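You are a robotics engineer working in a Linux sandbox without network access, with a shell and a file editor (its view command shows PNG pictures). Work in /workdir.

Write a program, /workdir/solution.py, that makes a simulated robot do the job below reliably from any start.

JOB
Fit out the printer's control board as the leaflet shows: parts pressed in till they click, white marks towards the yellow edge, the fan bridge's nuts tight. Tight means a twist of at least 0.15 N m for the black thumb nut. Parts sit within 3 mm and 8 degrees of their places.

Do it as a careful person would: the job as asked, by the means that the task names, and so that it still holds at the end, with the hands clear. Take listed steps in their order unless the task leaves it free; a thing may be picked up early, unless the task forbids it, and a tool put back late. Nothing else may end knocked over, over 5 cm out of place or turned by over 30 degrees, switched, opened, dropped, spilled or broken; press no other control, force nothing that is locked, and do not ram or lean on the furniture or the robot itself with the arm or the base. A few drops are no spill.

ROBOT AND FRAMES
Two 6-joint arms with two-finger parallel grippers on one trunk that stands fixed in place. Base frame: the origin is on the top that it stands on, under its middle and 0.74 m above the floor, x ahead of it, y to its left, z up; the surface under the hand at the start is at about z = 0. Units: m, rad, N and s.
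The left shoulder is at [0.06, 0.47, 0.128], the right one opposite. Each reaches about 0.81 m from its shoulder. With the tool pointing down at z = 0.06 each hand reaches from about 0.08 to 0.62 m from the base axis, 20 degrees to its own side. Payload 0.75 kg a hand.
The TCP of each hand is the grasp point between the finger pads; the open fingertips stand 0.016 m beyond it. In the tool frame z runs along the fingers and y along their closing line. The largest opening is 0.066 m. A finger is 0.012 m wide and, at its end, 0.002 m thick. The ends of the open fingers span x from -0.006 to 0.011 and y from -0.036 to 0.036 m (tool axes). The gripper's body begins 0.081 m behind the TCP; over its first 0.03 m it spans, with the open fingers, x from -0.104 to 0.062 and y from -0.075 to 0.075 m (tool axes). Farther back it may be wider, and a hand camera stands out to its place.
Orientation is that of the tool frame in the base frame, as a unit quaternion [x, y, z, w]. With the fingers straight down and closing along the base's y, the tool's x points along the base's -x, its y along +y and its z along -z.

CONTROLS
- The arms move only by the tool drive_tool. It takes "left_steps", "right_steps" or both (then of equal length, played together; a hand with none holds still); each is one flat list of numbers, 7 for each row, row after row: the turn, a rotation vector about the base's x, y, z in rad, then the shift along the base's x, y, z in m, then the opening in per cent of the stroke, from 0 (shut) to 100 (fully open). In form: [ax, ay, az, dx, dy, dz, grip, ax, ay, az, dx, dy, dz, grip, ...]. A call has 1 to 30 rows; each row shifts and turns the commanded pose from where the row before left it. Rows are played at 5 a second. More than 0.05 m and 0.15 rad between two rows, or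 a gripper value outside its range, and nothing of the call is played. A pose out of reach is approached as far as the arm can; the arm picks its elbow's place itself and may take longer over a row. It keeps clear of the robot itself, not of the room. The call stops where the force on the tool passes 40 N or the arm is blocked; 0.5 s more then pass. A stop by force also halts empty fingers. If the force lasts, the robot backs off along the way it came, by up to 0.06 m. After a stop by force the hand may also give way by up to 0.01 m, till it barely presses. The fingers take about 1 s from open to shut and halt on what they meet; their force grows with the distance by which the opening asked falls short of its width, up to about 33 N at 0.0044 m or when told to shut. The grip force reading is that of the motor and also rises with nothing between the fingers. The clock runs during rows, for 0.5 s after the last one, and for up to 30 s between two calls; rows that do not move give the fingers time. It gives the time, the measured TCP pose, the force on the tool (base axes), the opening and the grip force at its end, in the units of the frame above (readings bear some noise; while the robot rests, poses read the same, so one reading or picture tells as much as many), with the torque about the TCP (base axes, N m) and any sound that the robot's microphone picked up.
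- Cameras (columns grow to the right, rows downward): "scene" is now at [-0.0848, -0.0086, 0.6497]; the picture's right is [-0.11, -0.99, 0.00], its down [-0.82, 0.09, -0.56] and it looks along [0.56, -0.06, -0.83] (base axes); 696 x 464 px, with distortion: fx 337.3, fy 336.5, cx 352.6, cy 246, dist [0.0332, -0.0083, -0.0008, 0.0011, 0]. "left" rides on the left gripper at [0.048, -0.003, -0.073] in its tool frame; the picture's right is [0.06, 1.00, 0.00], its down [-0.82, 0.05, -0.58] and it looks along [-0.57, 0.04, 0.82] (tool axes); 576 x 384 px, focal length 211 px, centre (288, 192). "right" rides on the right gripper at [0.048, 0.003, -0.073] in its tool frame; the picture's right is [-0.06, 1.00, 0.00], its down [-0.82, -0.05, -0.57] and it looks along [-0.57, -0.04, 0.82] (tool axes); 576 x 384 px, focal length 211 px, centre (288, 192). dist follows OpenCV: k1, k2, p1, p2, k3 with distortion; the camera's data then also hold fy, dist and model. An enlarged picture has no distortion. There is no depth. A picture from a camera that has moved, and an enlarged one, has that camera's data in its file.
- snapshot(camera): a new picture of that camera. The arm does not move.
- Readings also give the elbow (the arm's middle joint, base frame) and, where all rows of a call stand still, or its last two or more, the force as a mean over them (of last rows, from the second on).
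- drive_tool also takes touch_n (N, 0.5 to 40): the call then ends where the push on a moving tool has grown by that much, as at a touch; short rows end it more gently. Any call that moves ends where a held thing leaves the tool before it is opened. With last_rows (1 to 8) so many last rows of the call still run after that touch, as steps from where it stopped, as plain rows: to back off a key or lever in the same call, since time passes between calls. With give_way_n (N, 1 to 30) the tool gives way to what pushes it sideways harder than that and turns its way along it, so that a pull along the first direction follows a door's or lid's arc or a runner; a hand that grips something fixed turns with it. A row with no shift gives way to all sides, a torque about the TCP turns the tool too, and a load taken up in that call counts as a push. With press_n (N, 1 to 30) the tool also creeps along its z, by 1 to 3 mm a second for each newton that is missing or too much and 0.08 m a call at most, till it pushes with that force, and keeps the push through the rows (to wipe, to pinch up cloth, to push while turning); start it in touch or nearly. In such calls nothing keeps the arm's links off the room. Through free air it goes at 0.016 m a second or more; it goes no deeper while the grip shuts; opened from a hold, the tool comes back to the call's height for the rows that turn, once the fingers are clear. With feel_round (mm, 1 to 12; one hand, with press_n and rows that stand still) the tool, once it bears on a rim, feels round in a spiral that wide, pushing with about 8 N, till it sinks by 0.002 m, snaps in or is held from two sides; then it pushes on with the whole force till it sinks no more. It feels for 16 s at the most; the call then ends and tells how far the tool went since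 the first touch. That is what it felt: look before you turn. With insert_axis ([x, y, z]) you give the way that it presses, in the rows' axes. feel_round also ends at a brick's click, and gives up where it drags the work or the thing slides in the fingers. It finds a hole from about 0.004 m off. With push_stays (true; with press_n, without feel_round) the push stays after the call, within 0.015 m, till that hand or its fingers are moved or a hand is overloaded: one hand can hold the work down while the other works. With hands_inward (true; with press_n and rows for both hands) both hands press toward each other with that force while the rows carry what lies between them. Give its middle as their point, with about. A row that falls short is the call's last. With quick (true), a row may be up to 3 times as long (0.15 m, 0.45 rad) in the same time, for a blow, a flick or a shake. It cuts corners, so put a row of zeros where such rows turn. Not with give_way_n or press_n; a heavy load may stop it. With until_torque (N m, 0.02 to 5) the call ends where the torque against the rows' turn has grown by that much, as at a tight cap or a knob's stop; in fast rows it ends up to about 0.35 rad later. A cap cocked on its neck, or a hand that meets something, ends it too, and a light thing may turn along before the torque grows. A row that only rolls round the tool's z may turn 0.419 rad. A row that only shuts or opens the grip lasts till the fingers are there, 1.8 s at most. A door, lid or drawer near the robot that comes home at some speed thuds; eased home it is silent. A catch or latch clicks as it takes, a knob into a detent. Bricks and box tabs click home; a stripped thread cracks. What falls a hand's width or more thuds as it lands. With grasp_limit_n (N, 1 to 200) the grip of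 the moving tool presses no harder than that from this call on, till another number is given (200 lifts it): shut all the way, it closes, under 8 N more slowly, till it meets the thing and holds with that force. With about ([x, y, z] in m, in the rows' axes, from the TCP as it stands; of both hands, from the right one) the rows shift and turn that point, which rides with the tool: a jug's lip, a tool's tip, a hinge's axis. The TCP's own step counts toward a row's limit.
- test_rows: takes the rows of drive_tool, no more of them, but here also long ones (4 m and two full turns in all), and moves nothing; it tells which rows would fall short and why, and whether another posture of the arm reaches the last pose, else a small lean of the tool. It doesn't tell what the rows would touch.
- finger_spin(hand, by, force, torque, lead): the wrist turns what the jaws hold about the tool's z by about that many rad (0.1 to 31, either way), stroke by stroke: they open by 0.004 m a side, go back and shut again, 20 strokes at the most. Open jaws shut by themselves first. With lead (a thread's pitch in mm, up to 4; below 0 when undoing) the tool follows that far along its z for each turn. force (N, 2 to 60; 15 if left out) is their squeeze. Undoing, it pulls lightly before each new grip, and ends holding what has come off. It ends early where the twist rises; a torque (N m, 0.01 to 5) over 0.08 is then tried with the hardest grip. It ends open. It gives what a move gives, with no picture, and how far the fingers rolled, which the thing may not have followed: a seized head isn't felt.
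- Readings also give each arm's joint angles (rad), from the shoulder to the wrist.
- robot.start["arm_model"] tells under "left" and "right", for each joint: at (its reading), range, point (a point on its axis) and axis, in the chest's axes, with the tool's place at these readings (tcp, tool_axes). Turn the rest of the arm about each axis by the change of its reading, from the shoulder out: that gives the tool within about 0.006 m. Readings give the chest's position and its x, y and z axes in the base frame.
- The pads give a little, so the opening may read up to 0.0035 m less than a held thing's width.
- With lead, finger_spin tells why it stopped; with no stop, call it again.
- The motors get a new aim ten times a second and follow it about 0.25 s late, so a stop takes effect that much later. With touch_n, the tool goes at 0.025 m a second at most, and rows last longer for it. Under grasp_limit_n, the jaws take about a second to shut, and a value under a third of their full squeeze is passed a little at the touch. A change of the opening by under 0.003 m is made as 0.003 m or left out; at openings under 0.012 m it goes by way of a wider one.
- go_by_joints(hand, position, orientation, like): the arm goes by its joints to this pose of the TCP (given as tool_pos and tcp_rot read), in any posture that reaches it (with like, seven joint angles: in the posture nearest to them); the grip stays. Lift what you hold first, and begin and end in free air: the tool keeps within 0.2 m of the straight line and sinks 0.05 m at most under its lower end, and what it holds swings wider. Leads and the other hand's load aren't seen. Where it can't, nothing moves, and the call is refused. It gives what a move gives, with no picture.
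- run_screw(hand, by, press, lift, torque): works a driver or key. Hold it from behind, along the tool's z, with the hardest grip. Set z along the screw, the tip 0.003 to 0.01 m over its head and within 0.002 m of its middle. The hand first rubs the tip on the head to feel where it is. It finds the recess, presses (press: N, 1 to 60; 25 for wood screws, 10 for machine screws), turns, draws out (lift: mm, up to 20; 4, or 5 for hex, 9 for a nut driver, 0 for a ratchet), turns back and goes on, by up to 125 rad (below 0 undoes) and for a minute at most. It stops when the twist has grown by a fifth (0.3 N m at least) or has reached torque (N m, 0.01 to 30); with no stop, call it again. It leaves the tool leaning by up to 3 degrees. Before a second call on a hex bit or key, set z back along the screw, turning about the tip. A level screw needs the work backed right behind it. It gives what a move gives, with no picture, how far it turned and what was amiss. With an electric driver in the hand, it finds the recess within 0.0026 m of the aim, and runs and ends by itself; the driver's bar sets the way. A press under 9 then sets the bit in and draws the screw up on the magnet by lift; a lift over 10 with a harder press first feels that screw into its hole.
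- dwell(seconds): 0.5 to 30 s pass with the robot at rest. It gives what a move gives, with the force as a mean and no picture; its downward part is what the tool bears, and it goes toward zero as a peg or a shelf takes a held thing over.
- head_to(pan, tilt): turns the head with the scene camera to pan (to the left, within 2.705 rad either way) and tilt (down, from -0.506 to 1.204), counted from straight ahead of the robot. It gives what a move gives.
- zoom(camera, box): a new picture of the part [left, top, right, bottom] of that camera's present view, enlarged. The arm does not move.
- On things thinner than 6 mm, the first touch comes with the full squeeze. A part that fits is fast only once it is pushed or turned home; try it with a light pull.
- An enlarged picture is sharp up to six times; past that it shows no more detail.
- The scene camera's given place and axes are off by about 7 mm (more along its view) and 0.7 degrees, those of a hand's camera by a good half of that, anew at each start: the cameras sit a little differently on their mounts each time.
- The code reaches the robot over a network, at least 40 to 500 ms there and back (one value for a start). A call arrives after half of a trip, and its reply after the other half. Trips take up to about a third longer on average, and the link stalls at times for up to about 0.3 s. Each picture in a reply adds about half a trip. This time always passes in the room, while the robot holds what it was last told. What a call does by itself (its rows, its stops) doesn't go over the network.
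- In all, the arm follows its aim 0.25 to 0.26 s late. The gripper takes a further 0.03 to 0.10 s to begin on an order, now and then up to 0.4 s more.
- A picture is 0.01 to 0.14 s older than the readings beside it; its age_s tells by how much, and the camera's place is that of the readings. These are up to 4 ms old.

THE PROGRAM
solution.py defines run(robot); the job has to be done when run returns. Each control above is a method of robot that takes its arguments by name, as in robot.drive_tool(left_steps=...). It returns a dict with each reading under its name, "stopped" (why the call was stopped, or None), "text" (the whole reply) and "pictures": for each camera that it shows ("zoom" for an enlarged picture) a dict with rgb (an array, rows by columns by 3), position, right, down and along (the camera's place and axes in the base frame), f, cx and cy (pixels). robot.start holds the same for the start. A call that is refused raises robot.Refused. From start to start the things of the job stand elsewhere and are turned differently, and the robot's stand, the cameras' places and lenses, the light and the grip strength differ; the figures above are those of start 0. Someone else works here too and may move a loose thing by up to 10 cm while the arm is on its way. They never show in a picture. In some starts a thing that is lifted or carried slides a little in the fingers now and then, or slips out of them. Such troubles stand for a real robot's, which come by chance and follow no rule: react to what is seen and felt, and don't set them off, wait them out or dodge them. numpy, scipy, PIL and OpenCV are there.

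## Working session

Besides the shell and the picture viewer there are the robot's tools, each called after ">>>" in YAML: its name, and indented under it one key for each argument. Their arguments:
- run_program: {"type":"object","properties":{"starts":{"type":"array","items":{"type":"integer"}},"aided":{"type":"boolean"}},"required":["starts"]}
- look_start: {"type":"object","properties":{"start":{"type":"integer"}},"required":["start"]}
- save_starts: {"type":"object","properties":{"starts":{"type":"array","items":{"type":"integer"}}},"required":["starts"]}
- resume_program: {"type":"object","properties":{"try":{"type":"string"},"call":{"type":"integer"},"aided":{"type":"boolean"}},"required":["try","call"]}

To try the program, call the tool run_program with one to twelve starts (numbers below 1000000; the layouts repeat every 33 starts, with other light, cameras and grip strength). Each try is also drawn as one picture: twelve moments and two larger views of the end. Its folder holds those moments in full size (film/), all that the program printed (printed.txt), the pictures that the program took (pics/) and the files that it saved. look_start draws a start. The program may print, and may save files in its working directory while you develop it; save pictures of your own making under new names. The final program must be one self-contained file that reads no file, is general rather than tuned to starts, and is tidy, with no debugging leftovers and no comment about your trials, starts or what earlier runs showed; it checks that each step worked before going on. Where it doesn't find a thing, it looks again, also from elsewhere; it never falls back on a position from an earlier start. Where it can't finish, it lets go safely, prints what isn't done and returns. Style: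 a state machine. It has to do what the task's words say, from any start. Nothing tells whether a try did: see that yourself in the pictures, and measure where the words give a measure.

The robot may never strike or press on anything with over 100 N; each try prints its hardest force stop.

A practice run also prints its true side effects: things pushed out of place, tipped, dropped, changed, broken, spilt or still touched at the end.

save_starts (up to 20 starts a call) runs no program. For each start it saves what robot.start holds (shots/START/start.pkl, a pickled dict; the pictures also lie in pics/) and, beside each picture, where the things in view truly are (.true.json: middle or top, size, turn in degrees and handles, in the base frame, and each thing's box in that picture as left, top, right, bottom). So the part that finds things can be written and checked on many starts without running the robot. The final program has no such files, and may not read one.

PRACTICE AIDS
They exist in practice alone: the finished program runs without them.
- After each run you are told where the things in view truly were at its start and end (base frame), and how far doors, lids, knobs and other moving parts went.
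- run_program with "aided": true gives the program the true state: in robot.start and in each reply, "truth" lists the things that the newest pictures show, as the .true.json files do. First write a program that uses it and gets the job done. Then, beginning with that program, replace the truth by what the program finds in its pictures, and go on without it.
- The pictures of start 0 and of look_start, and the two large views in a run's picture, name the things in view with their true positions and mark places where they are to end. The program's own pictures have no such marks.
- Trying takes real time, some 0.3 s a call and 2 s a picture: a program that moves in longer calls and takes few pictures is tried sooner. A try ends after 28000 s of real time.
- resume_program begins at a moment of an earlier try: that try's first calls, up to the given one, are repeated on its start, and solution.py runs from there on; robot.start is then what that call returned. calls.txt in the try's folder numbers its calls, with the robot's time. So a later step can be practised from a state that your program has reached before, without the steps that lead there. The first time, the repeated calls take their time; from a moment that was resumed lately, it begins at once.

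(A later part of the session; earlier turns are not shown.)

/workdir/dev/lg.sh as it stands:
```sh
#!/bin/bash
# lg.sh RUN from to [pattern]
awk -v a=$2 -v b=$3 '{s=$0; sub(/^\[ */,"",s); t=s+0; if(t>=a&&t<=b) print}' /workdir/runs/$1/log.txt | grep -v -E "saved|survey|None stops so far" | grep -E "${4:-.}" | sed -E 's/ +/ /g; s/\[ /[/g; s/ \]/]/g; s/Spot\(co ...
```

```bash
cd /workdir && W=200 dev/lg.sh 042_start83 2070 2350
```

```text
[2074 #1114] settled False [0.11 -0.31 0.23 -0.78 -1.26 2.14]
[2075 #1115] grip left 0.0 -> 22.2
[2077 #1116] STATE inspect thumb nut cpu 77
[2077 #1117] watch left thumb nut OK e 0.60 c 0.92 seen 179 sure 233 turned 1.1 side 0.5 depth 0.0 (raw +0.6 0.1deg) sd 1.0
[2077 #1117] next grasp (2.7) None | held z [0.21 -0.16 -0.96] y [0.6 0.8 -0.] tip [1.29 -0.96 2.85] w 23.4 c 0.00
[2077 #1117] STATE start_nut thumb nut cpu 77
[2086 #1120] watch left thumb nut OK e 0.59 c 0.98 seen 179 sure 233 turned 0.1 side 0.0 depth 0.0 (raw +0.2 0.4deg) sd 0.9
[2086 #1121] sight e 0.61 seen 333 board off [0.29 -0.1 -0.1] [-0.75 0.1 0.96] => turn [-0.51 0.01 0.52] end [-0.3 1.57 13.17]
[2091 #1124] settled True [0.16 -0.06 -0.51 0.15 0. 0.5]
[2097 #1129] push 4 F [4.88 -6.71 12.49] turn [-0.21 -0.27 -0.06] end [0.79 0.85 6.66] open 22.2
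[2097 #1129] landed
[2097 #1130] watch left thumb nut OK e 0.61 c 0.99 seen 179 sure 233 turned 0.2 side 0.0 depth 0.0 (raw +0.2 0.1deg) sd 0.9
[2097 #1130] sight e 0.72 seen 229 board off [0.39 0.19 -0.29] [-0.25 0.41 1.48] => turn [-0.26 -0.63 0.15] end [0.56 0.28 6.12]
[2099 #1131] roll 0.29 True q6 0.66 T 0.02 F [1.9 -3.3 7.3] tcp [379.88 5.13 127.47] lean 15.0 elbow 1.07
[2099 #1132] watch left thumb nut OK e 0.46 c 0.98 seen 172 sure 233 turned 0.8 side 0.4 depth -0.0 (raw +0.1 1.3deg) sd 0.9
[2099 #1133] sight e 0.69 seen 411 board off [-0.11 -0.77 0.3] [-0.13 0.02 0.61] => turn [2.42 -1.36 -15.46] end [0.96 0.98 6.4]
[2099 #1133] STATE screw thumb nut cpu 78
[2102 #1135] grip left 39.8 -> 39.8
[2108 #1138] roll -3.36 True q6 -2.71 T -0.01 F [5.5 -9. 1.5] tcp [377.35 4.48 128.27] lean 1.6 elbow 0.62
[2108 #1139] watch left thumb nut OK e 0.65 c 0.98 seen 190 sure inf turned 2.8 side 0.4 depth -0.3 (raw -0.4 0.5deg) sd 0.7
[2108 #1139] placed e 0.59 [0.67 1.81 -14.44] [1.04 0.53 4.71] board [335.73 100.38]
[2112 #1142] settled True [-0.17 0.03 -0.07 -0.2 -0.26 -0.11]
[2113 #1143] grip left 0.0 -> 22.6
[2114 #1144] push 3 F [5.4 -7.1 11.6] turn [0.26 -1.11 -15.4] end [-0.59 0.16 6.5] open 22.6
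[2119 #1145] roll 5.40 True q6 2.68 T 0.04 F [6.7 -8.8 9.4] tcp [379.55 5.59 125.88] lean 1.9 elbow 0.59
[2119 #1145] STATE screw thumb nut cpu 79
[2121 #1147] grip left 39.4 -> 39.4
[2128 #1150] roll -5.38 True q6 -2.70 T -0.05 F [6.2 -8.6 1.5] tcp [380.39 6.3 130.76] lean 0.7 elbow 0.52
[2128 #1151] watch left thumb nut OK e 0.65 c 0.98 seen 189 sure inf turned 5.3 side 1.3 depth -0.2 (raw +0.0 0.7deg) sd 0.8
[2128 #1151] placed e 0.61 [1.64 1.02 41.54] [1.42 -0.25 5.81] board [335.73 100.38]
[2133 #1155] settled True [0.2 0.22 0.14 0.56 -0.49 -1.55]
[2134 #1156] grip left 0.0 -> 22.6
[2136 #1157] push 3 F [-1. 2.2 4.] turn [-0.83 -0.45 40.64] end [-0.64 0.4 5.49] open 22.6
[2140 #1158] roll 5.40 True q6 2.69 T 0.01 F [0. 1.9 3.5] tcp [379.05 5.98 126.33] lean 1.3 elbow 0.59
[2140 #1158] STATE screw thumb nut cpu 79
[2143 #1160] grip left 39.8 -> 39.4
[2149 #1163] roll -5.38 True q6 -2.70 T -0.02 F [1. -0.1 -1.4] tcp [379.7 6.28 130.12] lean 0.2 elbow 0.50
[2149 #1164] watch left thumb nut OK e 0.66 c 0.99 seen 189 sure inf turned 5.8 side 1.5 depth 0.7 (raw +0.6 0.7deg) sd 0.8
[2149 #1164] placed e 0.60 [2.32 0.75 98.52] [1.6 0.08 4.24] board [335.84 100.52]
[2153 #1167] settled True [0.05 0.14 0.07 0.25 0.41 -1.48]
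[2154 #1168] grip left 0.0 -> 23.0
[2156 #1169] push 0 F [-0.9 3.1 -2.6] turn [-1.13 -0.63 97.38] end [-0.75 -0.39 2.77] open 23.0
[2160 #1170] roll 5.40 True q6 2.69 T 0.01 F [-1.3 1.3 0.5] tcp [378.34 5.28 124.61] lean 1.7 elbow 0.62
[2160 #1170] STATE screw thumb nut cpu 80
[2162 #1172] grip left 39.8 -> 39.8
[2168 #1175] roll -5.38 True q6 -2.70 T 0.01 F [4.4 -7.1 0.6] tcp [380.72 5.68 127.91] lean 0.2 elbow 0.50
[2168 #1176] watch left thumb nut OK e 0.62 c 1.00 seen 194 sure inf turned 3.0 side 2.0 depth -0.8 (raw -0.1 0.4deg) sd 0.8
[2168 #1176] placed e 0.63 [2.67 -0.29 152.07] [0.82 0.35 2.42] board [335.71 100.65]
[2173 #1179] settled True [-0.21 0.21 -0.06 0.25 0.26 -0.67]
[2174 #1180] grip left 0.0 -> 22.6
[2175 #1181] push 0 F [3.8 -6.6 6.3] turn [-1.03 -0.33 150.67] end [-1.23 -0.87 3.29] open 22.6
[2180 #1182] roll 5.40 True q6 2.71 T 0.02 F [1.1 -2.7 2.7] tcp [379.08 4.77 123.12] lean 1.3 elbow 0.57
[2180 #1182] STATE screw thumb nut cpu 80
[2182 #1184] grip left 39.8 -> 39.8
[2188 #1187] roll -5.41 True q6 -2.69 T -0.03 F [3. -5.3 0.2] tcp [382.64 5.58 127.2] lean 0.4 elbow 0.47
[2188 #1188] watch left thumb nut OK e 0.65 c 0.99 seen 194 sure inf turned 1.5 side 0.7 depth -0.3 (raw -0.0 0.1deg) sd 0.8
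[2188 #1188] placed e 0.64 [-2.33 1.38 -157.33] [1.03 -0.03 2.58] board [335.71 100.65]
[2194 #1192] settled False [-0.06 -0.43 -0.06 -0.8 0.45 6.06]
[2195 #1193] grip left 0.0 -> 22.2
[2196 #1194] push 0 F [5.7 -7.4 6.2] turn [0.41 -0.55 -158.69] end [-1.35 -1.09 2.75] open 22.2
[2198 #1195] reply drive_tool stopped in row 3 (left hand): the torque grew by the amount asked; the commanded pose is now the measured one stopped in row 3 (left hand): the torque grew by the amount 
[2198 #1195] roll 5.40 False q6 -2.15 T -0.07 F [3.4 -5.8 7.4] tcp [377.68 5.92 118.09] lean 1.0 elbow 0.65
[2198 #1195] STATE tighten thumb nut cpu 81
[2199 #1196] roll 0.05 True q6 -2.12 T 0.05 F [-2.7 3.2 -0.6] tcp [377.68 5.92 118.2] lean 1.0 elbow 0.65
[2200 #1197] roll 0.05 True q6 -2.07 T 0.08 F [-0.7 1.5 0.6] tcp [377.78 5.91 118.2] lean 1.0 elbow 0.65
[2201 #1198] roll 0.05 True q6 -2.03 T 0.09 F [-2.8 4.3 -0.3] tcp [377.78 5.81 118.2] lean 0.9 elbow 0.64
[2202 #1199] roll 0.05 True q6 -1.98 T 0.09 F [-1.9 3.2 -0.3] tcp [377.88 5.81 118.11] lean 1.1 elbow 0.65
[2202 #1200] roll 0.05 True q6 -1.92 T 0.07 F [-3.5 5.1 -1.3] tcp [377.69 5.6 118.12] lean 1.1 elbow 0.65
[2204 #1201] roll 0.05 True q6 -1.87 T 0.10 F [0.3 -0.7 -0.7] tcp [377.79 5.6 118.13] lean 0.9 elbow 0.64
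[2205 #1202] roll 0.05 True q6 -1.82 T 0.11 F [2.3 -4.6 1.] tcp [377.9 5.49 118.15] lean 1.1 elbow 0.64
[2206 #1203] roll 0.05 True q6 -1.78 T 0.11 F [-1. 0.1 -0.1] tcp [377.9 5.49 118.14] lean 1.1 elbow 0.65
[2206 #1204] roll 0.05 True q6 -1.72 T 0.11 F [-4.1 5.5 -0.7] tcp [377.91 5.28 118.05] lean 0.8 elbow 0.63
[2208 #1205] roll 0.05 True q6 -1.68 T 0.16 F [-3.6 4.8 -1.8] tcp [377.91 5.18 118.06] lean 1.1 elbow 0.64
[2208 #1206] roll 0.05 True q6 -1.62 T 0.10 F [-0.8 1.4 -0.1] tcp [377.81 5.18 118.06] lean 1.1 elbow 0.64
[2210 #1207] roll 0.05 True q6 -1.57 T 0.12 F [-1.2 0.4 0.7] tcp [377.92 5.07 118.07] lean 0.9 elbow 0.63
[2210 #1207] STATE screw thumb nut cpu 81
[2212 #1209] grip left 39.4 -> 39.4
[2216 #1212] roll -1.11 True q6 -2.70 T 0.01 F [3.2 -5.1 0.6] tcp [380. 5.73 134.93] lean 1.1 elbow 0.49
[2216 #1213] watch left thumb nut OK e 0.65 c 0.96 seen 189 sure inf turned 4.8 side 0.7 depth -1.0 (raw -0.6 0.4deg) sd 0.8
[2216 #1213] placed e 0.59 [1.53 -2.05 143.56] [-0.29 -0.81 2.02] board [334.75 100.39]
[2222 #1217] settled False [-0.12 0.53 0.01 1.33 -1.45 0.14]
[2223 #1218] grip left 0.0 -> 22.2
[2224 #1219] push 0 F [-1.4 2.1 -0.6] turn [0.09 2. 141.81] end [-1.95 -2.76 3.18] open 22.2
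[2229 #1220] roll 5.40 True q6 2.69 T 0.03 F [4.1 -5.9 -0.3] tcp [375.12 2.63 123.15] lean 0.7 elbow 0.51
[2229 #1220] STATE screw thumb nut cpu 81
[2231 #1222] grip left 39.4 -> 39.4
[2237 #1225] roll -5.38 True q6 -2.70 T -0.01 F [-1.4 1.6 -1.9] tcp [377.77 6.52 136.49] lean 0.4 elbow 0.52
[2237 #1226] watch left thumb nut OK e 0.64 c 0.99 seen 192 sure inf turned 2.3 side 1.4 depth 0.4 (raw +0.1 0.3deg) sd 0.9
[2237 #1226] placed e 0.63 [-2.74 1.77 -162.78] [-0.24 -0.54 0.57] board [333.44 99.84]
[2242 #1229] settled True [-0.22 -0.12 0.02 0.11 0.28 -0.02]
[2243 #1230] grip left 0.0 -> 22.6
[2245 #1231] push 0 F [-3.9 6.1 -5.1] turn [1.02 -0.87 -165.71] end [-3.47 -5.51 2.02] open 22.6
[2249 #1232] roll 5.40 True q6 2.68 T 0.07 F [3.5 -6.9 6.1] tcp [373.11 1.85 122.96] lean 0.8 elbow 0.53
[2249 #1232] STATE screw thumb nut cpu 82
[2252 #1234] grip left 39.8 -> 39.8
[2256 #1237] reply drive_tool None left hand out of reach, approached as far as the arm can: row 3 (row 3: the arm is stretched; short by 0.002 m and 0.07 rad)
[2256 #1237] roll -5.38 True q6 1.60 T 0.02 F [-0.4 2.1 0.6] tcp [374.61 4.91 141.03] lean 1.7 elbow 0.20
[2256 #1238] watch left thumb nut OK e 0.69 c 0.97 seen 187 sure inf turned 2.1 side 0.1 depth -0.0 (raw +0.0 0.3deg) sd 0.9
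[2256 #1238] placed e 0.66 [-0.58 0.02 -110.25] [-0.16 -0.76 1.31] board [333.23 99.95]
[2268 #1242] settled False [-0.29 -0.11 -0.53 3.48 0.84 -5.8]
[2269 #1243] grip left 0.0 -> 21.5
[2270 #1244] push 0 F [3.6 -2.8 5.2] turn [-0.63 0.3 -113.21] end [-4.34 -5.23 1.37] open 21.5
[2272 #1245] reply drive_tool stopped in row 3 (left hand): the torque grew by the amount asked; the commanded pose is now the measured one stopped in row 3 (left hand): the torque grew by the amount 
[2272 #1245] roll 5.40 False q6 1.83 T -0.02 F [1.1 -1.8 0.1] tcp [382.08 6.13 127.22] lean 1.0 elbow 0.57
[2272 #1245] STATE tighten thumb nut cpu 82
[2272 #1246] roll 0.05 True q6 1.87 T 0.00 F [-2.1 5.9 -2.] tcp [381.67 6.84 128.28] lean 1.0 elbow 0.57
[2274 #1247] roll 0.05 True q6 1.92 T -0.02 F [5.2 -7.5 3.1] tcp [381.87 6.34 126.88] lean 1.1 elbow 0.58
[2275 #1248] roll 0.05 True q6 1.98 T 0.00 F [2.4 -3.5 1.3] tcp [381.46 6.95 128.79] lean 0.9 elbow 0.57
[2276 #1249] roll 0.05 True q6 2.02 T 0.00 F [5.1 -5. 2.5] tcp [381.76 7.24 126.48] lean 1.0 elbow 0.58
[2277 #1250] roll 0.05 True q6 2.08 T 0.01 F [2.3 -0.2 -0.6] tcp [382.46 7.33 125.71] lean 0.8 elbow 0.58
[2278 #1251] roll 0.05 True q6 2.13 T -0.02 F [-3.2 8.2 -1.2] tcp [381.45 7.06 130.4] lean 0.9 elbow 0.56
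[2279 #1252] roll 0.05 True q6 2.18 T 0.01 F [-4. 6.6 -1.5] tcp [381.45 7.06 130.7] lean 1.0 elbow 0.56
[2280 #1253] roll 0.05 True q6 2.22 T 0.00 F [-2.1 3.9 -1.5] tcp [381.55 7.06 130.71] lean 0.9 elbow 0.56
[2281 #1254] roll 0.05 True q6 2.28 T 0.02 F [-1.9 4.5 0.] tcp [381.46 6.87 131.21] lean 0.9 elbow 0.55
[2282 #1255] roll 0.05 True q6 2.32 T 0.00 F [2.5 -2.2 4.4] tcp [381.66 6.67 130.91] lean 1.0 elbow 0.56
[2283 #1256] roll 0.05 True q6 2.38 T 0.00 F [-1.7 4.3 1.4] tcp [381.76 6.67 131.02] lean 1.0 elbow 0.56
[2284 #1257] roll 0.05 True q6 2.43 T 0.01 F [3.5 -4.3 1.6] tcp [381.86 6.56 129.62] lean 1.1 elbow 0.56
[2284 #1257] STATE screw thumb nut cpu 82
[2286 #1259] grip left 17.2 -> 16.8
[2292 #1262] roll -5.13 True q6 -2.70 T 0.00 F [3.5 -6.9 4.3] tcp [368.25 -1.41 132.1] lean 1.9 elbow 0.35
[2292 #1263] watch left thumb nut BAD e 0.11 c 0.84 seen 91 sure inf turned 1.7 side 0.8 depth -0.1 (raw -0.1 1.7deg) sd 1.1
[2292 #1263] watch left thumb nut OK e 0.66 c 0.93 seen 148 sure inf turned 6.0 side 13.1 depth -1.5 (raw +0.0 0.1deg) sd 1.3
[2292 #1263] placed e 0.56 [-3.26 1.14 -160.92] [-0.82 -0.17 -1.3] board [331.03 99.03]
[2296 #1266] settled False [0.27 0.88 0.09 1.66 0.35 -7.58]
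[2298 #1267] grip left 0.0 -> 0.0
[2298 #1267] TROUBLE the fingers missed the nut
[2298 #1267] STATE recover thumb nut cpu 83
[2303 #1271] grip left 17.2 -> 16.8
[2306 #1273] STATE screw thumb nut cpu 83
[2310 #1276] roll -0.01 True q6 -2.70 T 0.01 F [1.8 -2.2 0.3] tcp [370.26 3.6 132.66] lean 0.4 elbow 0.56
[2310 #1277] watch left thumb nut OK e 0.64 c 0.99 seen 158 sure inf turned 12.8 side 1.4 depth -1.3 (raw -0.0 0.3deg) sd 1.1
[2310 #1277] placed e 0.62 [0.53 2.35 -12.52] [-0.87 -0.21 -1.48] board [331.03 99.03]
[2313 #1279] settled False [0.66 1.16 -0.05 -0.01 -3.06 -7.38]
[2314 #1280] grip left 0.0 -> 0.0
[2314 #1280] TROUBLE the fingers missed the nut
[2314 #1280] STATE recover thumb nut cpu 83
[2319 #1284] grip left 17.2 -> 16.8
[2323 #1286] STATE screw thumb nut cpu 83
[2328 #1290] roll 0.02 True q6 -2.71 T 0.01 F [0.1 -0.4 0.7] tcp [368.06 2.52 137.58] lean 0.3 elbow 0.54
[2328 #1291] watch left thumb nut OK e 0.61 c 0.97 seen 155 sure inf turned 12.2 side 1.9 depth -2.3 (raw +0.2 0.5deg) sd 1.2
[2328 #1291] placed e 0.63 [0.78 2.19 -12.18] [-0.99 -0.03 -1.93] board [331.03 99.03]
[2332 #1294] settled False [0.28 0.58 -0.11 -0.3 -1.11 -5.68]
[2334 #1295] grip left 0.0 -> 0.0
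[2334 #1295] TROUBLE the fingers missed the nut
[2334 #1295] STATE recover thumb nut cpu 84
[2339 #1299] grip left 17.2 -> 17.2
[2342 #1301] STATE screw thumb nut cpu 84
[2346 #1304] roll 0.02 True q6 -2.71 T 0.04 F [3.7 -6.1 1.2] tcp [368.37 1.5 133.57] lean 0.4 elbow 0.55
[2346 #1305] watch left thumb nut OK e 0.65 c 0.96 seen 151 sure inf turned 13.0 side 1.4 depth -1.3 (raw +0.1 0.5deg) sd 1.2
[2346 #1305] placed e 0.62 [0.57 1.95 -12.78] [-0.82 -0.23 -1.3] board [331.03 99.03]
[2349 #1307] settled False [0.26 0.72 0.13 -0.34 -0.58 -7.68]
[2350 #1308] grip left 0.0 -> 0.0
[2350 #1308] TROUBLE the fingers missed the nut
[2350 #1308] STATE recover thumb nut cpu 84
```

```bash
cd /workdir && cat src/40_kinematics.py; cat dev/cl.py; python3 dev/cl.py 042_start83 1182 1196 left
```

```text
# ---------------------------------------------------------------------------------------------
# Kinematics
# ---------------------------------------------------------------------------------------------

SHOULDERS = {"left": np.array([60.0, 470.0, 128.0]), "right": np.array([60.0, -470.0, 128.0])}
UPPER_ARM, UPPER_BEND, FOREARM, WRIST_TO_TCP = 305.85, 0.196, 300.0, 199.7
LONGEST_SPAN = 598.5  # from the shoulder to the wrist, for working
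# Joints: waist, shoulder, elbow, forearm roll, wrist pitch, wrist roll. The wrist never passes straight.
JOINT_LOW = np.array([-2.6, -1.6, 0.25, -2.9, 0.3, -2.9])
JOINT_HIGH = np.array([2.6, 1.15, 2.95, 2.9, 2.1, 2.9])
JOINT_AXES = (2, 1, 1, 2, 1, 2)
DOWN = np.diag([-1.0, 1.0, -1.0])


def spin(axis, angle):
    """Rotation matrices about one of the three axes, for an array of angles."""
    angle = np.asarray(angle, float)
    R = np.zeros(angle.shape + (3, 3))
    a, b = (axis + 1) % 3, (axis + 2) % 3
    R[..., axis, axis] = 1
    R[..., a, a] = R[..., b, b] = np.cos(angle)
    R[..., b, a] = np.sin(angle)
    R[..., a, b] = -R[..., b, a]
    return R


def links(hand, joints):
    """Poses of the six links, each at its joint, and of the tool; for an array of postures."""
    joints = np.asarray(joints, float)
    T = np.broadcast_to(shift(SHOULDERS[hand]), joints.shape[:-1] + (4, 4))
    lengths = {2: UPPER_ARM * np.array([np.sin(UPPER_BEND), 0, np.cos(UPPER_BEND)]), 3: FOREARM * Z}
    chain = []
    for k, axis in enumerate(JOINT_AXES):
        step = np.broadcast_to(shift(lengths.get(k, 0)), T.shape).copy()
        step[..., :3, :3] = spin(axis, joints[..., k])
        T = T @ step
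        chain.append(T)
    return chain + [T @ shift(WRIST_TO_TCP * Z)]


def forward(hand, joints):
    return links(hand, joints)[-1]


def backward(hand, T):
    """Joints for an array of tool poses; an arm that would have to be longer is stretched straight."""
    R = T[..., :3, :3]
    wrist = T[..., :3, 3] - WRIST_TO_TCP * R[..., 2] - SHOULDERS[hand]
    out, span = np.hypot(wrist[..., 0], wrist[..., 1]), np.linalg.norm(wrist, axis=-1)
    waist = np.arctan2(wrist[..., 1], wrist[..., 0])
    bend = np.arccos(np.clip((span ** 2 - UPPER_ARM ** 2 - FOREARM ** 2) / (2 * UPPER_ARM * FOREARM), -1, 1))
    lean = np.arctan2(out, wrist[..., 2]) - np.arctan2(FOREARM * np.sin(bend), UPPER_ARM + FOREARM * np.cos(bend))
    W = np.swapaxes(spin(2, waist) @ spin(1, lean + bend), -1, -2) @ R
    return np.stack([waist, lean - UPPER_BEND, bend + UPPER_BEND, np.arctan2(W[..., 1, 2], W[..., 0, 2]),
                     np.arccos(np.clip(W[..., 2, 2], -1, 1)), np.arctan2(W[..., 2, 1], -W[..., 2, 0])], -1)


def leeway(joints):
    """How far the joint nearest to its limit is from it; below zero, the posture is out of range."""
    return np.minimum(joints - JOINT_LOW, JOINT_HIGH - joints).min(-1)


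def joint_effects(hand, joints, point):
    """Turn, and shift of a point that rides on the tool, per rad of each joint (one column each)."""
    chain = links(hand, joints)
    axes = np.array([T[:3, axis] for T, axis in zip(chain, JOINT_AXES)])
    return np.c_[axes, np.cross(axes, point - np.array([T[:3, 3] for T in chain[:6]]))].T


def gravity_loads(hand, joints):
    """Torque of the arm's weight about each joint, in N m."""
    chain = links(hand, joints)
    weights = [(1, (30, 0, 200), 8.0), (2, (0, 0, 140), 7.0), (4, (0, 0, 40), 2.0), (5, (-12, 0, 85), 7.0)]
    loads = np.zeros(np.shape(joints))
    for link, middle, newtons in weights:
        at = chain[link][..., :3, :3] @ np.array(middle, float) + chain[link][..., :3, 3]
        for k in range(1, link + 1):
            reach, axis = (at - chain[k][..., :3, 3]) / 1000, chain[k][..., :3, JOINT_AXES[k]]
            loads[..., k] += newtons * (reach[..., 0] * axis[..., 1] - reach[..., 1] * axis[..., 0])
    return loads
exec(open('/workdir/dev/lib.py').read())
run,a,b,h=sys.argv[1],int(sys.argv[2]),int(sys.argv[3]),sys.argv[4]
for c in stream('/workdir/runs/%s/calls.pkl'%run):
    if a<=c['n']<=b:
        A=c['arms'][h]; k={k:(v if np.isscalar(v) else len(v)//7 if 'steps' in k else v) for k,v in c['args'].items()}
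        print(c['n'],'%.0f'%c['clock'],c['control'][:6],*['%s=%s'%(x[:5],y) for x,y in k.items() if x!='hand'],'|',A['tool'][:3,3].round(1),'z',A['tool'][:3,2].round(3),'q6 %.2f'%A['joints'][5],'F',A['force'].round(0),'T %.2f'%A['torque'][2],'o %.1f'%A['opening'],(c['stopped'] or '')[:30])
1182 2180 drive_ left_=19 until=0.13 | [379.1   4.8 123.1] z [ 0.02  0.01 -1.  ] q6 2.67 F [ 1. -3.  3.] T 0.02 o 22.6 
1183 2181 drive_ left_=2 | [379.1   4.7 123.2] z [ 0.02  0.01 -1.  ] q6 2.67 F [-4.  7. -7.] T 0.01 o 22.6 
1184 2182 drive_ left_=1 | [380.3   5.  128.4] z [ 0.03  0.01 -1.  ] q6 2.67 F [-5.  8. -3.] T -0.01 o 39.8 
1185 2183 drive_ left_=2 | [381.4   6.3 151.4] z [ 0.03 -0.01 -1.  ] q6 2.67 F [-4.  6. -2.] T -0.03 o 39.8 
1186 2184 drive_ left_=2 | [381.5   5.4 141.8] z [ 0.02 -0.01 -1.  ] q6 2.67 F [ 2. -2.  2.] T 0.01 o 39.8 
1187 2188 drive_ left_=14 | [382.6   5.6 127.2] z [ 0.    0.01 -1.  ] q6 -2.72 F [ 3. -5.  0.] T -0.03 o 39.8 
1189 2190 drive_ left_=2 | [380.8   6.3 118.1] z [ 0.02 -0.02 -1.  ] q6 -2.72 F [ 7. -8.  7.] T 0.01 o 39.8 
1190 2191 drive_ left_=2 | [379.1   6.9 117.9] z [ 0.01 -0.   -1.  ] q6 -2.72 F [-1.  4.  4.] T 0.01 o 39.8 
1191 2192 drive_ left_=2 | [373.1   1.8 127.8] z [ 0.02 -0.01 -1.  ] q6 -2.72 F [ 4. -6.  1.] T 0.01 o 39.8 
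1192 2194 drive_ left_=2 | [377.5   6.  117.9] z [ 0.02 -0.   -1.  ] q6 -2.72 F [ 1. -2.  0.] T 0.00 o 39.8 
1193 2195 drive_ left_=1 | [378.8   7.  118.2] z [ 0.02 -0.01 -1.  ] q6 -2.72 F [ 5. -8.  2.] T 0.01 o 22.2 
1194 2196 drive_ left_=2 | [378.9   7.  118.1] z [ 0.02 -0.01 -1.  ] q6 -2.72 F [ 6. -7.  6.] T -0.01 o 22.2 
1195 2198 drive_ left_=19 until=0.13 | [377.7   5.9 118.1] z [ 0.01 -0.01 -1.  ] q6 -2.18 F [ 3. -6.  7.] T -0.07 o 22.2 stopped in row 3 (left hand): 
1196 2199 drive_ left_=1 | [377.7   5.9 118.2] z [ 0.01 -0.01 -1.  ] q6 -2.16 F [-3.  3. -1.] T 0.05 o 22.2 
```

```bash
cd /workdir && cat src/80_planner.py
```

```text
# ---------------------------------------------------------------------------------------------
# Planning grasps
# ---------------------------------------------------------------------------------------------

SPARE = 4.5       # how far each finger stands off a part before it closes
RELEASE = 2.5     # and how far it opens to let a fitted part go
HAND_OVER = 1.0   # the cost of passing a part on; all costs are in this measure
FETCHING_OUT = 7.0  # and that of setting it down to take it anew
LUMP = Shape([block(20, 20, (-10, 12), "white")], 4)  # stands for a part that has not been recognised
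FINGER_EDGES = np.array([(x0 + back * slope, y0 + back * flare, 16 - back) for back in (0, 1.5, 3, 5, 7, 10, 14, 20, 30, 45)
                         for x0, slope in ((-1.8, -0.36), (8.2, 0.21)) for y0, flare in ((0, 0.1), (1.6, 0.43))]
                        + [(x, y, 16) for x in (0.7, 3.2, 5.7) for y in (0, 1.6)], "f")
PALM_BALLS = np.array([(*middle, radius) for link, middle, radius in ARM_BALLS if link == 6 and middle[2] < -60], "f")


@dataclass
class Grasps:
    """Poses of the tool in a part's frame, with the widths between the fingers and the costs."""
    tool: np.ndarray
    width: np.ndarray
    cost: np.ndarray
    slant: np.ndarray = None  # by so much the fingers close askew, and turn the part into their line

    def __post_init__(self):
        if self.slant is None:
            self.slant = np.zeros_like(self.cost)

    def __getitem__(self, index):
        return Grasps(*(values[index] for values in vars(self).values()))

    def __len__(self):
        return len(self.cost)

    def __add__(self, other):
        return Grasps(*(np.concatenate(pair) for pair in zip(vars(self).values(), vars(other).values())))

    def dearer(self, cost):
        """Those that stay possible at this further cost."""
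        return Grasps(self.tool, self.width, self.cost + cost, self.slant)[np.isfinite(cost)]

    def turned(self, turns):
        """The same holds, for each of some turns that leave the part looking the same."""
        return functools.reduce(Grasps.__add__, [Grasps(S @ self.tool, self.width, self.cost, self.slant) for S in turns])

    def slanted(self, angle):
        return Grasps(self.tool, self.width, self.cost + 4 * abs(angle), np.full(len(self), angle))

    @property
    def closing(self):
        """The tool's poses while the fingers close."""
        turns = np.broadcast_to(np.eye(4), self.tool.shape).copy()
        turns[..., :3, :3] = spin(0, self.slant)
        return self.tool @ shift(TIP - 3 * Z) @ turns @ shift(3 * Z - TIP)

    def best(self, count):
        return self[np.argsort(self.cost)[:count]]


def seen_from(tools, points):
    """Points in the frames of an array of tools."""
    return (np.asarray(points, "f") - tools[..., None, :3, 3].astype("f")) @ tools[..., :3, :3].astype("f")


def finger_distance(points, width, spare):
    """How far points of the tool's frame lie, at least, from the room that the fingers sweep to take a thing."""
    x, y, back = points[..., 0], np.abs(points[..., 1]) - (width[..., None] / 2).astype("f"), 16 - points[..., 2]
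    wide = np.minimum(back, 62)
    sides = np.maximum((-1.8 - 0.36 * wide - x) * 0.94, (x - 8.2 - 0.21 * wide) * 0.98)
    return np.maximum(np.maximum(sides, np.maximum(-back, back - 85)), np.maximum(-y, (y - spare - 1.6 - 0.43 * wide) * 0.92))


def finger_points(points, width):
    """Points given for one shut finger, on both fingers at each of these widths."""
    moved = points + (width[:, None, None] / 2 * Y).astype("f")
    return np.concatenate([moved, moved * np.array([1, -1, 1], "f")], 1)


def placed(tools, points):
    """Points of each tool's frame in the frame that the tools are given in."""
    return points @ np.swapaxes(tools[..., :3, :3], -1, -2).astype("f") + tools[..., None, :3, 3].astype("f")


@functools.lru_cache(None)
def grasps_of(kind):
    """All ways to pinch a kind of part, the dearer the less of the pads they put on it."""
    pad = np.array([(x, 0, z) for x in np.linspace(-1, 7.4, 7) for z in np.linspace(10.4, 15.6, 7)])
    tools, widths, costs = [], [], []
    for grip, angle, sense in itertools.product(kind.grips + kind.makeshifts, np.arange(24) * 15 * DEG, (-1, 1)):
        low, high, closing = np.array(grip.low, float), np.array(grip.high, float), np.eye(3)[grip.axis]
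        R = frame(spin(grip.axis, angle) @ np.roll(closing, 1), sense * closing)
        wide, _, deep = np.abs(R.T) @ (high - low) / 2
        for bite, side in itertools.product((3, 4.2, 6, 8.5, 12, 18, 25), np.arange(-4, 5) * 3.2):
            if abs(side) < wide + 2 and bite < max(13, 2 * deep - 3):
                T = pose(R, (low + high) / 2 + R @ ((side, 0, bite - deep) - TIP))
                inside = np.minimum(carry(T, pad) - low, high - carry(T, pad)).min(1)
                share = np.mean(np.clip(inside / 1.5, 0, 1))
                if share > 0.16:
                    tools.append(T)
                    widths.append((high - low) @ closing)
                    costs.append(grip.cost + 3 * max(0, 0.5 - share) + 0.2 * (1 - share) + 0.1 * abs(np.sin(2 * angle)))
    grasps = Grasps(np.array(tools), np.array(widths), np.array(costs))
    own = seen_from(grasps.tool, kind.body.points)
    proud = np.abs(own[..., 1]) > grasps.width[:, None] / 2 + 0.3
    free = np.where(proud, finger_distance(own, grasps.width, SPARE), 9).min(1)
    grasps = grasps.dearer(np.where(free > 0.8, 0.3 * np.clip(2 - free, 0, 2), np.inf))
    return grasps.turned(kind.symmetry[:max(1, len(kind.symmetry) // 2)])


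def snatches(part, count=6000):
    """Pinches at random across whatever a part offers, the dearer the more it would wedge out of them."""
    body, tools = part.kind.body, np.tile(np.eye(4), (count, 1, 1))
    yaw, pitch, roll = RANDOM.uniform(-1, 1, (3, count)) * np.array([[180], [50], [25]]) * DEG
    tools[:, :3, :3] = part.pose[:3, :3].T @ spin(2, yaw) @ spin(1, pitch) @ spin(0, roll) @ DOWN
    tools[:, :3, 3] = RANDOM.uniform(body.low, body.high, (count, 3)) - tools[:, :3, :3] @ TIP
    own = seen_from(tools, body.points)
    outside = np.maximum(np.abs(own[..., 0] - TIP[0]) - 5 - 0.28 * (TIP[2] - own[..., 2]), own[..., 2] - TIP[2])
    (inner_low, inner_high), (low, high) = (
        (np.where(outside < margin, own[..., 1], 99).min(1), np.where(outside < margin, own[..., 1], -99).max(1)) for margin in (-2.5, 2))
    tools[:, :3, 3] += tools[:, :3, 1] * (low + high)[:, None] / 2
    taper = (high - low) - (inner_high - inner_low)
    return Grasps(tools, high - low, 2.5 + 0.4 * taper)[(taper < 5) & (inner_high - inner_low > 4)]


def hand_clearance(tools, widths, spare, things):
    """Free room between the hand, in each of these poses, and some things."""
    tips = placed(tools, TIP[None].astype("f"))[:, 0]
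    middle = tips.mean(0)
    corners = finger_points(np.array([(x, y, z) for x, z in ((-1.8, 16), (8.2, 16)) for y in (0, spare + 1.6)]
                                     + [(x, spare + 18.8, -24) for x in (-16.2, 16.7)], "f"), widths)
    corners, palm = placed(tools, corners), placed(tools, PALM.corners[None].astype("f"))
    free, edges = np.full(len(tools), 20.0), [np.zeros((0, 3))]
    for shape, place in things:
        distance = shape.distance(carry(inverse(place), middle))
        if distance < 80:
            free = np.minimum(free, shape.distance(carry(inverse(place), corners)).min(1))
        if distance < 200 and carry(place, shape.hull)[:, 2].max() > middle[2] + 10:
            free = np.minimum(free, shape.distance(carry(inverse(place), palm)).min(1) - 6)
        if distance < 200:
            edges.append(carry(place, shape.points))
    edges = np.vstack(edges)
    away, above = np.linalg.norm(edges[:, :2] - middle[:2], axis=1), edges[:, 2] - tips[:, 2].min()
    close, high = edges[(above > -8) & (away < 45 + 1.5 * above) & (away < 110)], edges[(above > 25) & (away < 200)][::3]
    for k in range(0, len(tools), 200):
        some = slice(k, k + 200)
        if len(close):
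            free[some] = np.minimum(free[some], finger_distance(seen_from(tools[some], close), widths[some], spare).min(1))
        if len(high):
            free[some] = np.minimum(free[some], PALM.distance(seen_from(tools[some], high)).min(1) - 6)
    return free


def sharing_cost(first, second):
    """For each pair of grasps, the cost of two hands holding the part like that at once."""
    cost = np.full((len(first), len(second)), np.inf)
    a, b = np.nonzero(first.tool[:, :3, 2] @ second.tool[:, :3, 2].T < np.cos(68 * DEG))
    palms = [placed(grasps.tool, PALM_BALLS[None, :, :3]) for grasps in (first, second)]
    edges = [placed(grasps.tool, finger_points(FINGER_EDGES, grasps.width)) for grasps in (first, second)]
    for k in range(0, len(a), 3000):
        i, j = a[k:k + 3000], b[k:k + 3000]
        free = finger_distance(seen_from(second.tool[j], edges[0][i]), second.width[j], SPARE).min(1)
        i, j, free = i[free > 0.7], j[free > 0.7], free[free > 0.7]
        free = np.minimum(free, finger_distance(seen_from(first.tool[i], edges[1][j]), first.width[i], SPARE).min(1))
        apart = np.linalg.norm(palms[0][i, :, None] - palms[1][j, None], axis=-1) - PALM_BALLS[:, 3] - PALM_BALLS[:, 3:]
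        free = np.minimum(free, apart.min((1, 2)) / 4)
        opposed = np.maximum(0, -(first.tool[i, :3, 2] * second.tool[j, :3, 2]).sum(1) - 0.5)
        cost[i, j] = np.where(free > 0.7, 0.5 * np.clip(2.7 - free, 0, 2) + opposed, np.inf)
    return cost


def strain(postures):
    """The cost of working in these postures: near the joints' limits, stretched, or with a straight wrist."""
    cost = (4 * np.maximum(0, 0.2 - leeway(postures)) + 3 * np.maximum(0, 0.7 - postures[..., 4])
            + 1.5 * np.maximum(0, 1 - postures[..., 2]) + 10 * np.maximum(0, 0.7 - postures[..., 2]))
    return np.where((leeway(postures) > 0.02) & (postures[..., 2] > 0.45), cost, np.inf)


def lean(tools):
    return np.arccos(np.clip(-tools[..., 2, 2], -1, 1))


def tippiness(kind, grasps):
    """How readily a part that is pushed on its stem swings round between the fingers: lever by footing."""
    foot = kind.shape.hull[kind.shape.hull[:, 2] < 0.1 - kind.stem]
    footing = np.ptp(unit(np.cross(grasps.tool[:, :3, 1], Z)) @ foot.T, axis=1) / 2
    return ((grasps.tool @ (*TIP, 1))[:, 2] + kind.stem) / (footing + 2)


class Planner:
    """Finds the cheapest way to get a part from where it is into a hand that can fit it at its seat."""

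    def __init__(self, bench, kind, seat):
        self.bench, self.room, self.kind, self.seat = bench, bench.room, kind, shift(seat)
        self.whim = 0.0  # after a failure, costs are shaken by this much to give another plan a chance
        self.targets = {}
        self.tried = []  # the tool's poses in which picking the part up has been tried

    def reach_cost(self, arm, tools):
        postures = backward(arm.name, tools)
        cost = np.maximum(strain(postures), strain(backward(arm.name, tools @ shift(-20 * Z))))
        fine = np.isfinite(cost)
        cost[fine] += np.where(self.room.clearance(arm, postures[fine], True, LINKS) > 5, 0, np.inf)
        from_base = np.linalg.norm(placed(tools, PALM_BALLS[None, :, :3])[..., :2] - SHOULDERS[arm.name][:2], axis=-1) - PALM_BALLS[:, 3]
        return cost + np.maximum(0, 108 - from_base.min(-1)) / 10 + RANDOM.uniform(0, self.whim, len(cost))

    def fitting(self, arm, grasps):
        """The grasps with which an arm can fit the part, at what that costs."""
        bench, kind = self.bench, self.kind
        grasps = grasps[lean(grasps.tool) < 33 * DEG]
        tools = bench.board @ self.seat @ grasps.tool
        if kind is NUT:  # the wrist turns it, upright, and from the far end of its range if it can
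            reach = {name: norm((bench.board @ self.seat)[:2, 3] - shoulder[:2]) for name, shoulder in SHOULDERS.items()}
            cost = (0.5 * (lean(grasps.tool) / (7 * DEG)) ** 2 + 0.2 * np.linalg.norm(grasps.tool[:, :2, 3], axis=1)
                    + 0.06 * (backward(arm.name, tools)[:, 5] - JOINT_LOW[5])
                    + (np.inf if reach[arm.name] > max(545, min(reach.values())) else 0))
        else:
            off_centre = np.linalg.norm((grasps.tool @ (*(TIP - 3 * Z), 1))[:, :2], axis=1)
            elbow = backward(arm.name, shift((kind.stem + 10) * Z) @ tools)[:, 2]
            cost = (0.5 * (lean(grasps.tool) / (12 * DEG)) ** 2 + (0.03 if kind is BRIDGE else 0.1) * off_centre
                    + 0.25 * np.maximum(0, tippiness(kind, grasps) - 3) + np.where(elbow > 0.56, 5.5 * np.maximum(0, 1 - elbow), np.inf))
        end_on = np.maximum(0, 20 * DEG - np.arccos(unit((grasps.tool @ arm.mount)[:, :3, 3])[:, 2])) * kind.shape.high[2] / 8
        grasps = grasps.dearer(cost + end_on + self.reach_cost(arm, tools))
        if len(grasps) == 0:
            return grasps
        things = [(BOARD_BODY, bench.board)] + bench.mounted()
        begun, home = (hand_clearance(bench.board @ self.seat @ shift(lift * Z) @ grasps.tool, grasps.width, RELEASE, things)
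                       for lift in (max(2.0, kind.stem - 3), -1.0))
        return grasps.dearer(np.where(begun > 0.8, 0.25 * np.clip(3 - begun, 0, 3) + 0.15 * np.clip(1 - home, 0, 3), np.inf))

    def obstacles(self, part, rise=0.0):
        """The things that stand about on the bench."""
        bench = self.bench
        things = [(HOLDERS, shift(rise * Z) @ bench.mat), (BOARD_BODY, bench.board), (LEAFLET, bench.leaflet)]
        things += [(MAST, np.eye(4)), (BASES, np.eye(4))] + bench.mounted()
        things += [(other.kind.body, other.pose) for other in bench.parts if other is not part]
        return things + [(LUMP, shift(spot.at)) for spot in bench.spots
                         if spot.area > 120 and spot.at[2] < 30 and norm(spot.at - part.middle) > 25]

    def picking(self, arm, part, grasps):
        """Those of some grasps with which an arm can pick the part up, at what that costs."""
        bench = self.bench
        grasps = grasps[lean(part.pose @ grasps.closing) < 52 * DEG]
        tools = part.pose @ grasps.closing
        again = sum((np.linalg.norm(tools[:, :3, 3] - T[:3, 3], axis=1) < 15) & ((tools * T)[:, :3, :3].sum((1, 2)) > 2.8) for T in self.tried)
        blind = bench.hides(part.middle, (tools @ arm.mount)[:, :3, 3])
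        grasps = grasps.dearer(0.6 * (lean(tools) / (45 * DEG)) ** 2 + 1.5 * blind + 0.7 * again + self.reach_cost(arm, tools)).best(900)
        if len(grasps) == 0:
            return grasps
        rise = np.clip(bench.height(part), -5, 3)
        tools = part.pose @ grasps.closing
        floor = hand_clearance(tools, grasps.width, SPARE, [(shape, shift(rise * Z) @ place) for shape, place in bench.floors()])
        free = hand_clearance(tools, grasps.width, SPARE, self.obstacles(part, rise) + [(MAT, bench.mat)] * (not bench.on_mat(part.middle, -2)))
        return grasps.dearer(np.where((floor > 0) & (free > -2), 0.2 * np.clip(1.5 - floor, 0, 2) + 0.3 * np.clip(4 - free, 0, 6)
                                      + 2 * (free < 0), np.inf))

    def goals(self, arm, detour):
        """Grasps that an arm may take over, with the cost from there on: to fit the part, or to pass it back."""
        if (arm, detour) not in self.targets:
            grasps = grasps_of(self.kind)
            if detour:
                ends, between = self.goals(self.bench.rig.other(arm), False).best(30), grasps.dearer(RANDOM.uniform(0, 0.25, len(grasps))).best(300)
                onward = (sharing_cost(between, ends) + ends.cost).min(1, initial=np.inf)
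                self.targets[arm, detour] = between.dearer(HAND_OVER + onward).best(150)
            else:
                self.targets[arm, detour] = self.fitting(arm, grasps).best(80)
        return self.targets[arm, detour]

    def onward(self, arm, holds, bound):
        """The cheapest way on from one of these holds: its cost, the hold, and the other hand's grasp, if it takes over."""
        turned = holds.turned(self.kind.symmetry)
        direct = self.fitting(arm, turned).best(1)
        best = (bound, None, None)
        if len(direct) and direct.cost[0] < bound:
            k = np.abs(turned.tool - direct.tool[0]).sum((1, 2)).argmin()
            best = (direct.cost[0], holds[k % len(holds)], None)
        holds = holds.best(150)
        for detour in (False, True):
            if best[0] > holds.cost.min() + (1 + detour) * HAND_OVER:
                goals = self.goals(self.bench.rig.other(arm), detour)
                cost = holds.cost[:, None] + HAND_OVER + sharing_cost(holds, goals) + goals.cost
                if cost.size and cost.min() < best[0]:
                    i, j = np.unravel_index(cost.argmin(), cost.shape)
                    best = (cost[i, j], holds[i], goals[j])
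        return best

    def ways_to_take(self, part):
        """Sets of grasps, each more awkward than the last."""
        grasps = grasps_of(self.kind)
        yield grasps
        if self.kind is not BRIDGE:
            yield from (grasps.slanted(slant) + grasps.slanted(-slant) for slant in (14 * DEG, 27 * DEG))
            yield snatches(part)

    def first_grasp(self, part):
        """The arm that picks the part up, and its grasp. A part that is hemmed in is first only fetched out."""
        best, choice = np.inf, None
        for awkward, grasps in enumerate(self.ways_to_take(part)):
            for arm in sorted(self.bench.rig.arms, key=lambda arm: norm(SHOULDERS[arm.name] - part.middle)):
                holds = self.picking(arm, part, grasps)
                if len(holds):
                    cost, hold, _ = self.onward(arm, holds, min(best, holds.cost.min() + FETCHING_OUT))
                    if hold is None:
                        hold = holds.best(1)[0]
                        cost = hold.cost + FETCHING_OUT
                    if cost < best:
                        best, choice = cost, (arm, hold)
            if best < 4.5 + awkward:
                break
        if choice is None:
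            raise Trouble(f"there is no way to take the {self.kind.name}")
        self.tried.append(part.pose @ choice[1].closing)
        return choice

    def hold(self, part):
        return Grasps(inverse(part.place)[None], np.array([part.holder.opening + 1.2]), np.zeros(1))

    def best_seat(self, part):
        """The held part's pose in the board's frame when it is fitted, whichever way round suits the arm."""
        costs = [self.fitting(part.holder, self.hold(part).turned([S])).cost.min(initial=np.inf) for S in self.kind.symmetry]
        return self.seat @ self.kind.symmetry[np.argmin(costs)]

    def resting_place(self, part):
        """A tool pose that sets the held part down in the open, as flat as the hand lets it."""
        bench, arm, count = self.bench, part.holder, 1200
        planes = ConvexHull(self.kind.body.hull).equations
        faces, heights = planes[:, :3] @ part.place[:3, :3].T, -planes @ (*self.kind.shape.middle, 1)
        below = np.flatnonzero(faces[:, 2] > np.cos(45 * DEG))
        downs = np.vstack([Z, faces[below[np.argsort(heights[below] - 10 * faces[below, 2])[:4]]]])
        tools, choice = np.tile(np.eye(4), (count, 1, 1)), RANDOM.integers(len(downs), size=count)
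        tools[:, :3, :3] = spin(2, RANDOM.uniform(-np.pi, np.pi, count)) @ np.array([align(down, -Z) for down in downs])[choice]
        tools[:, :2, 3] = RANDOM.uniform((130, -330), (480, 330), (count, 2))
        lowest = placed(tools, carry(part.place, self.kind.body.hull)[None])[..., 2].min(1)
        tips = placed(tools, finger_points(FINGER_EDGES, np.full(count, arm.opening + 2 * RELEASE)))[..., 2].min(1)
        tools[:, 2, 3] = np.where(bench.on_mat(tools[:, :3, 3]), carry(bench.mat, MAT.high)[2], 0) + 1 - np.minimum(lowest, tips)
        middles = placed(tools, carry(part.place, self.kind.shape.middle)[None, None])[:, 0]
        free = np.min([shape.distance(carry(inverse(place), middles)) for shape, place in self.obstacles(part)], 0) - self.kind.shape.radius
        board = BOARD_BODY.distance(carry(inverse(bench.board), middles))
        palms = placed(tools, PALM_BALLS[None, :, :3])
        roomy = np.min([shape.distance(carry(inverse(place), palms)) - PALM_BALLS[:, 3] for shape, place in self.room.obstacles[1:]], (0, 2))
        rim = np.abs(np.abs(carry(inverse(bench.mat), middles)[:, :2]) - MAT.high[:2]).min(1)
        cost = (np.maximum(0, 45 - free) / 10 + np.maximum(0, 90 - board) / 15 + np.maximum(0, lowest - tips) / 4 + 0.5 * (choice == 0)
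                + np.maximum(0, 25 - roomy) / 5 + 2 * (rim < self.kind.shape.radius) + np.abs(middles[:, 1]) / 300
                + lean(tools) + self.reach_cost(arm, tools))
        if len(self.goals(arm, False)) == 0:  # only the other arm can fit it
            cost += np.maximum(0, np.linalg.norm(middles[:, :2] - SHOULDERS[bench.rig.other(arm).name][:2], axis=1) - 520) / 20
        if not np.isfinite(cost).any():
            raise Trouble(f"there is no room for the {self.kind.name}")
        return tools[cost.argmin()]

    def meeting(self, part, grasp):
        """The giver's posture for a hand-over: low, beside the board, and easy for both arms."""
        giver, count = part.holder, 6000
        taker, hold = self.bench.rig.other(giver), inverse(part.place)
        poses = np.tile(np.eye(4), (count, 1, 1))
        poses[:, :3, :3] = Rotation.from_quat(RANDOM.normal(size=(count, 4))).as_matrix()
        poses[:, :3, 3] = RANDOM.uniform((140, -140, 80), (300, 140, 220), (count, 3))
        poses = poses[(lean(poses @ hold) < 105 * DEG) & (lean(poses @ grasp.tool) < 105 * DEG)]
        cost = poses[:, 2, 3] / 150 + np.clip(carry(inverse(self.bench.board), poses[:, :3, 3])[:, 0] + 110, 0, 50) / 50
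        for arm, tool in ((giver, hold), (taker, grasp.tool)):
            for back in (0, 55):
                postures = backward(arm.name, poses @ tool @ shift(-back * Z))
                cost += strain(postures) / 2 + np.maximum(0, np.abs(postures[:, [0, 3]]) - (1.55, 1)) @ (1, 0.1)
                fine = np.isfinite(cost)
                poses, postures, cost = poses[fine], postures[fine], cost[fine]
                free = self.room.clearance(arm, postures, True)
                cost += np.where(free > 8, np.maximum(0, 35 - free) / 50, np.inf)
        theirs, radii = arm_balls(taker, backward(taker.name, poses @ grasp.tool), grasp.width)
        postures = backward(giver.name, poses @ hold)
        own, own_radii = arm_balls(giver, postures, giver.opening)
        apart = np.linalg.norm(own[:, :, None] - theirs[:, None], axis=-1) - own_radii[:, None] - radii
        cost += np.where(np.minimum(apart[:, LINKS].min((1, 2)), apart[:, :, LINKS].min((1, 2))) > 15, 0, np.inf)
        if not np.isfinite(cost).any():
            raise Trouble("the hands cannot meet")
        return postures[cost.argmin()]
```

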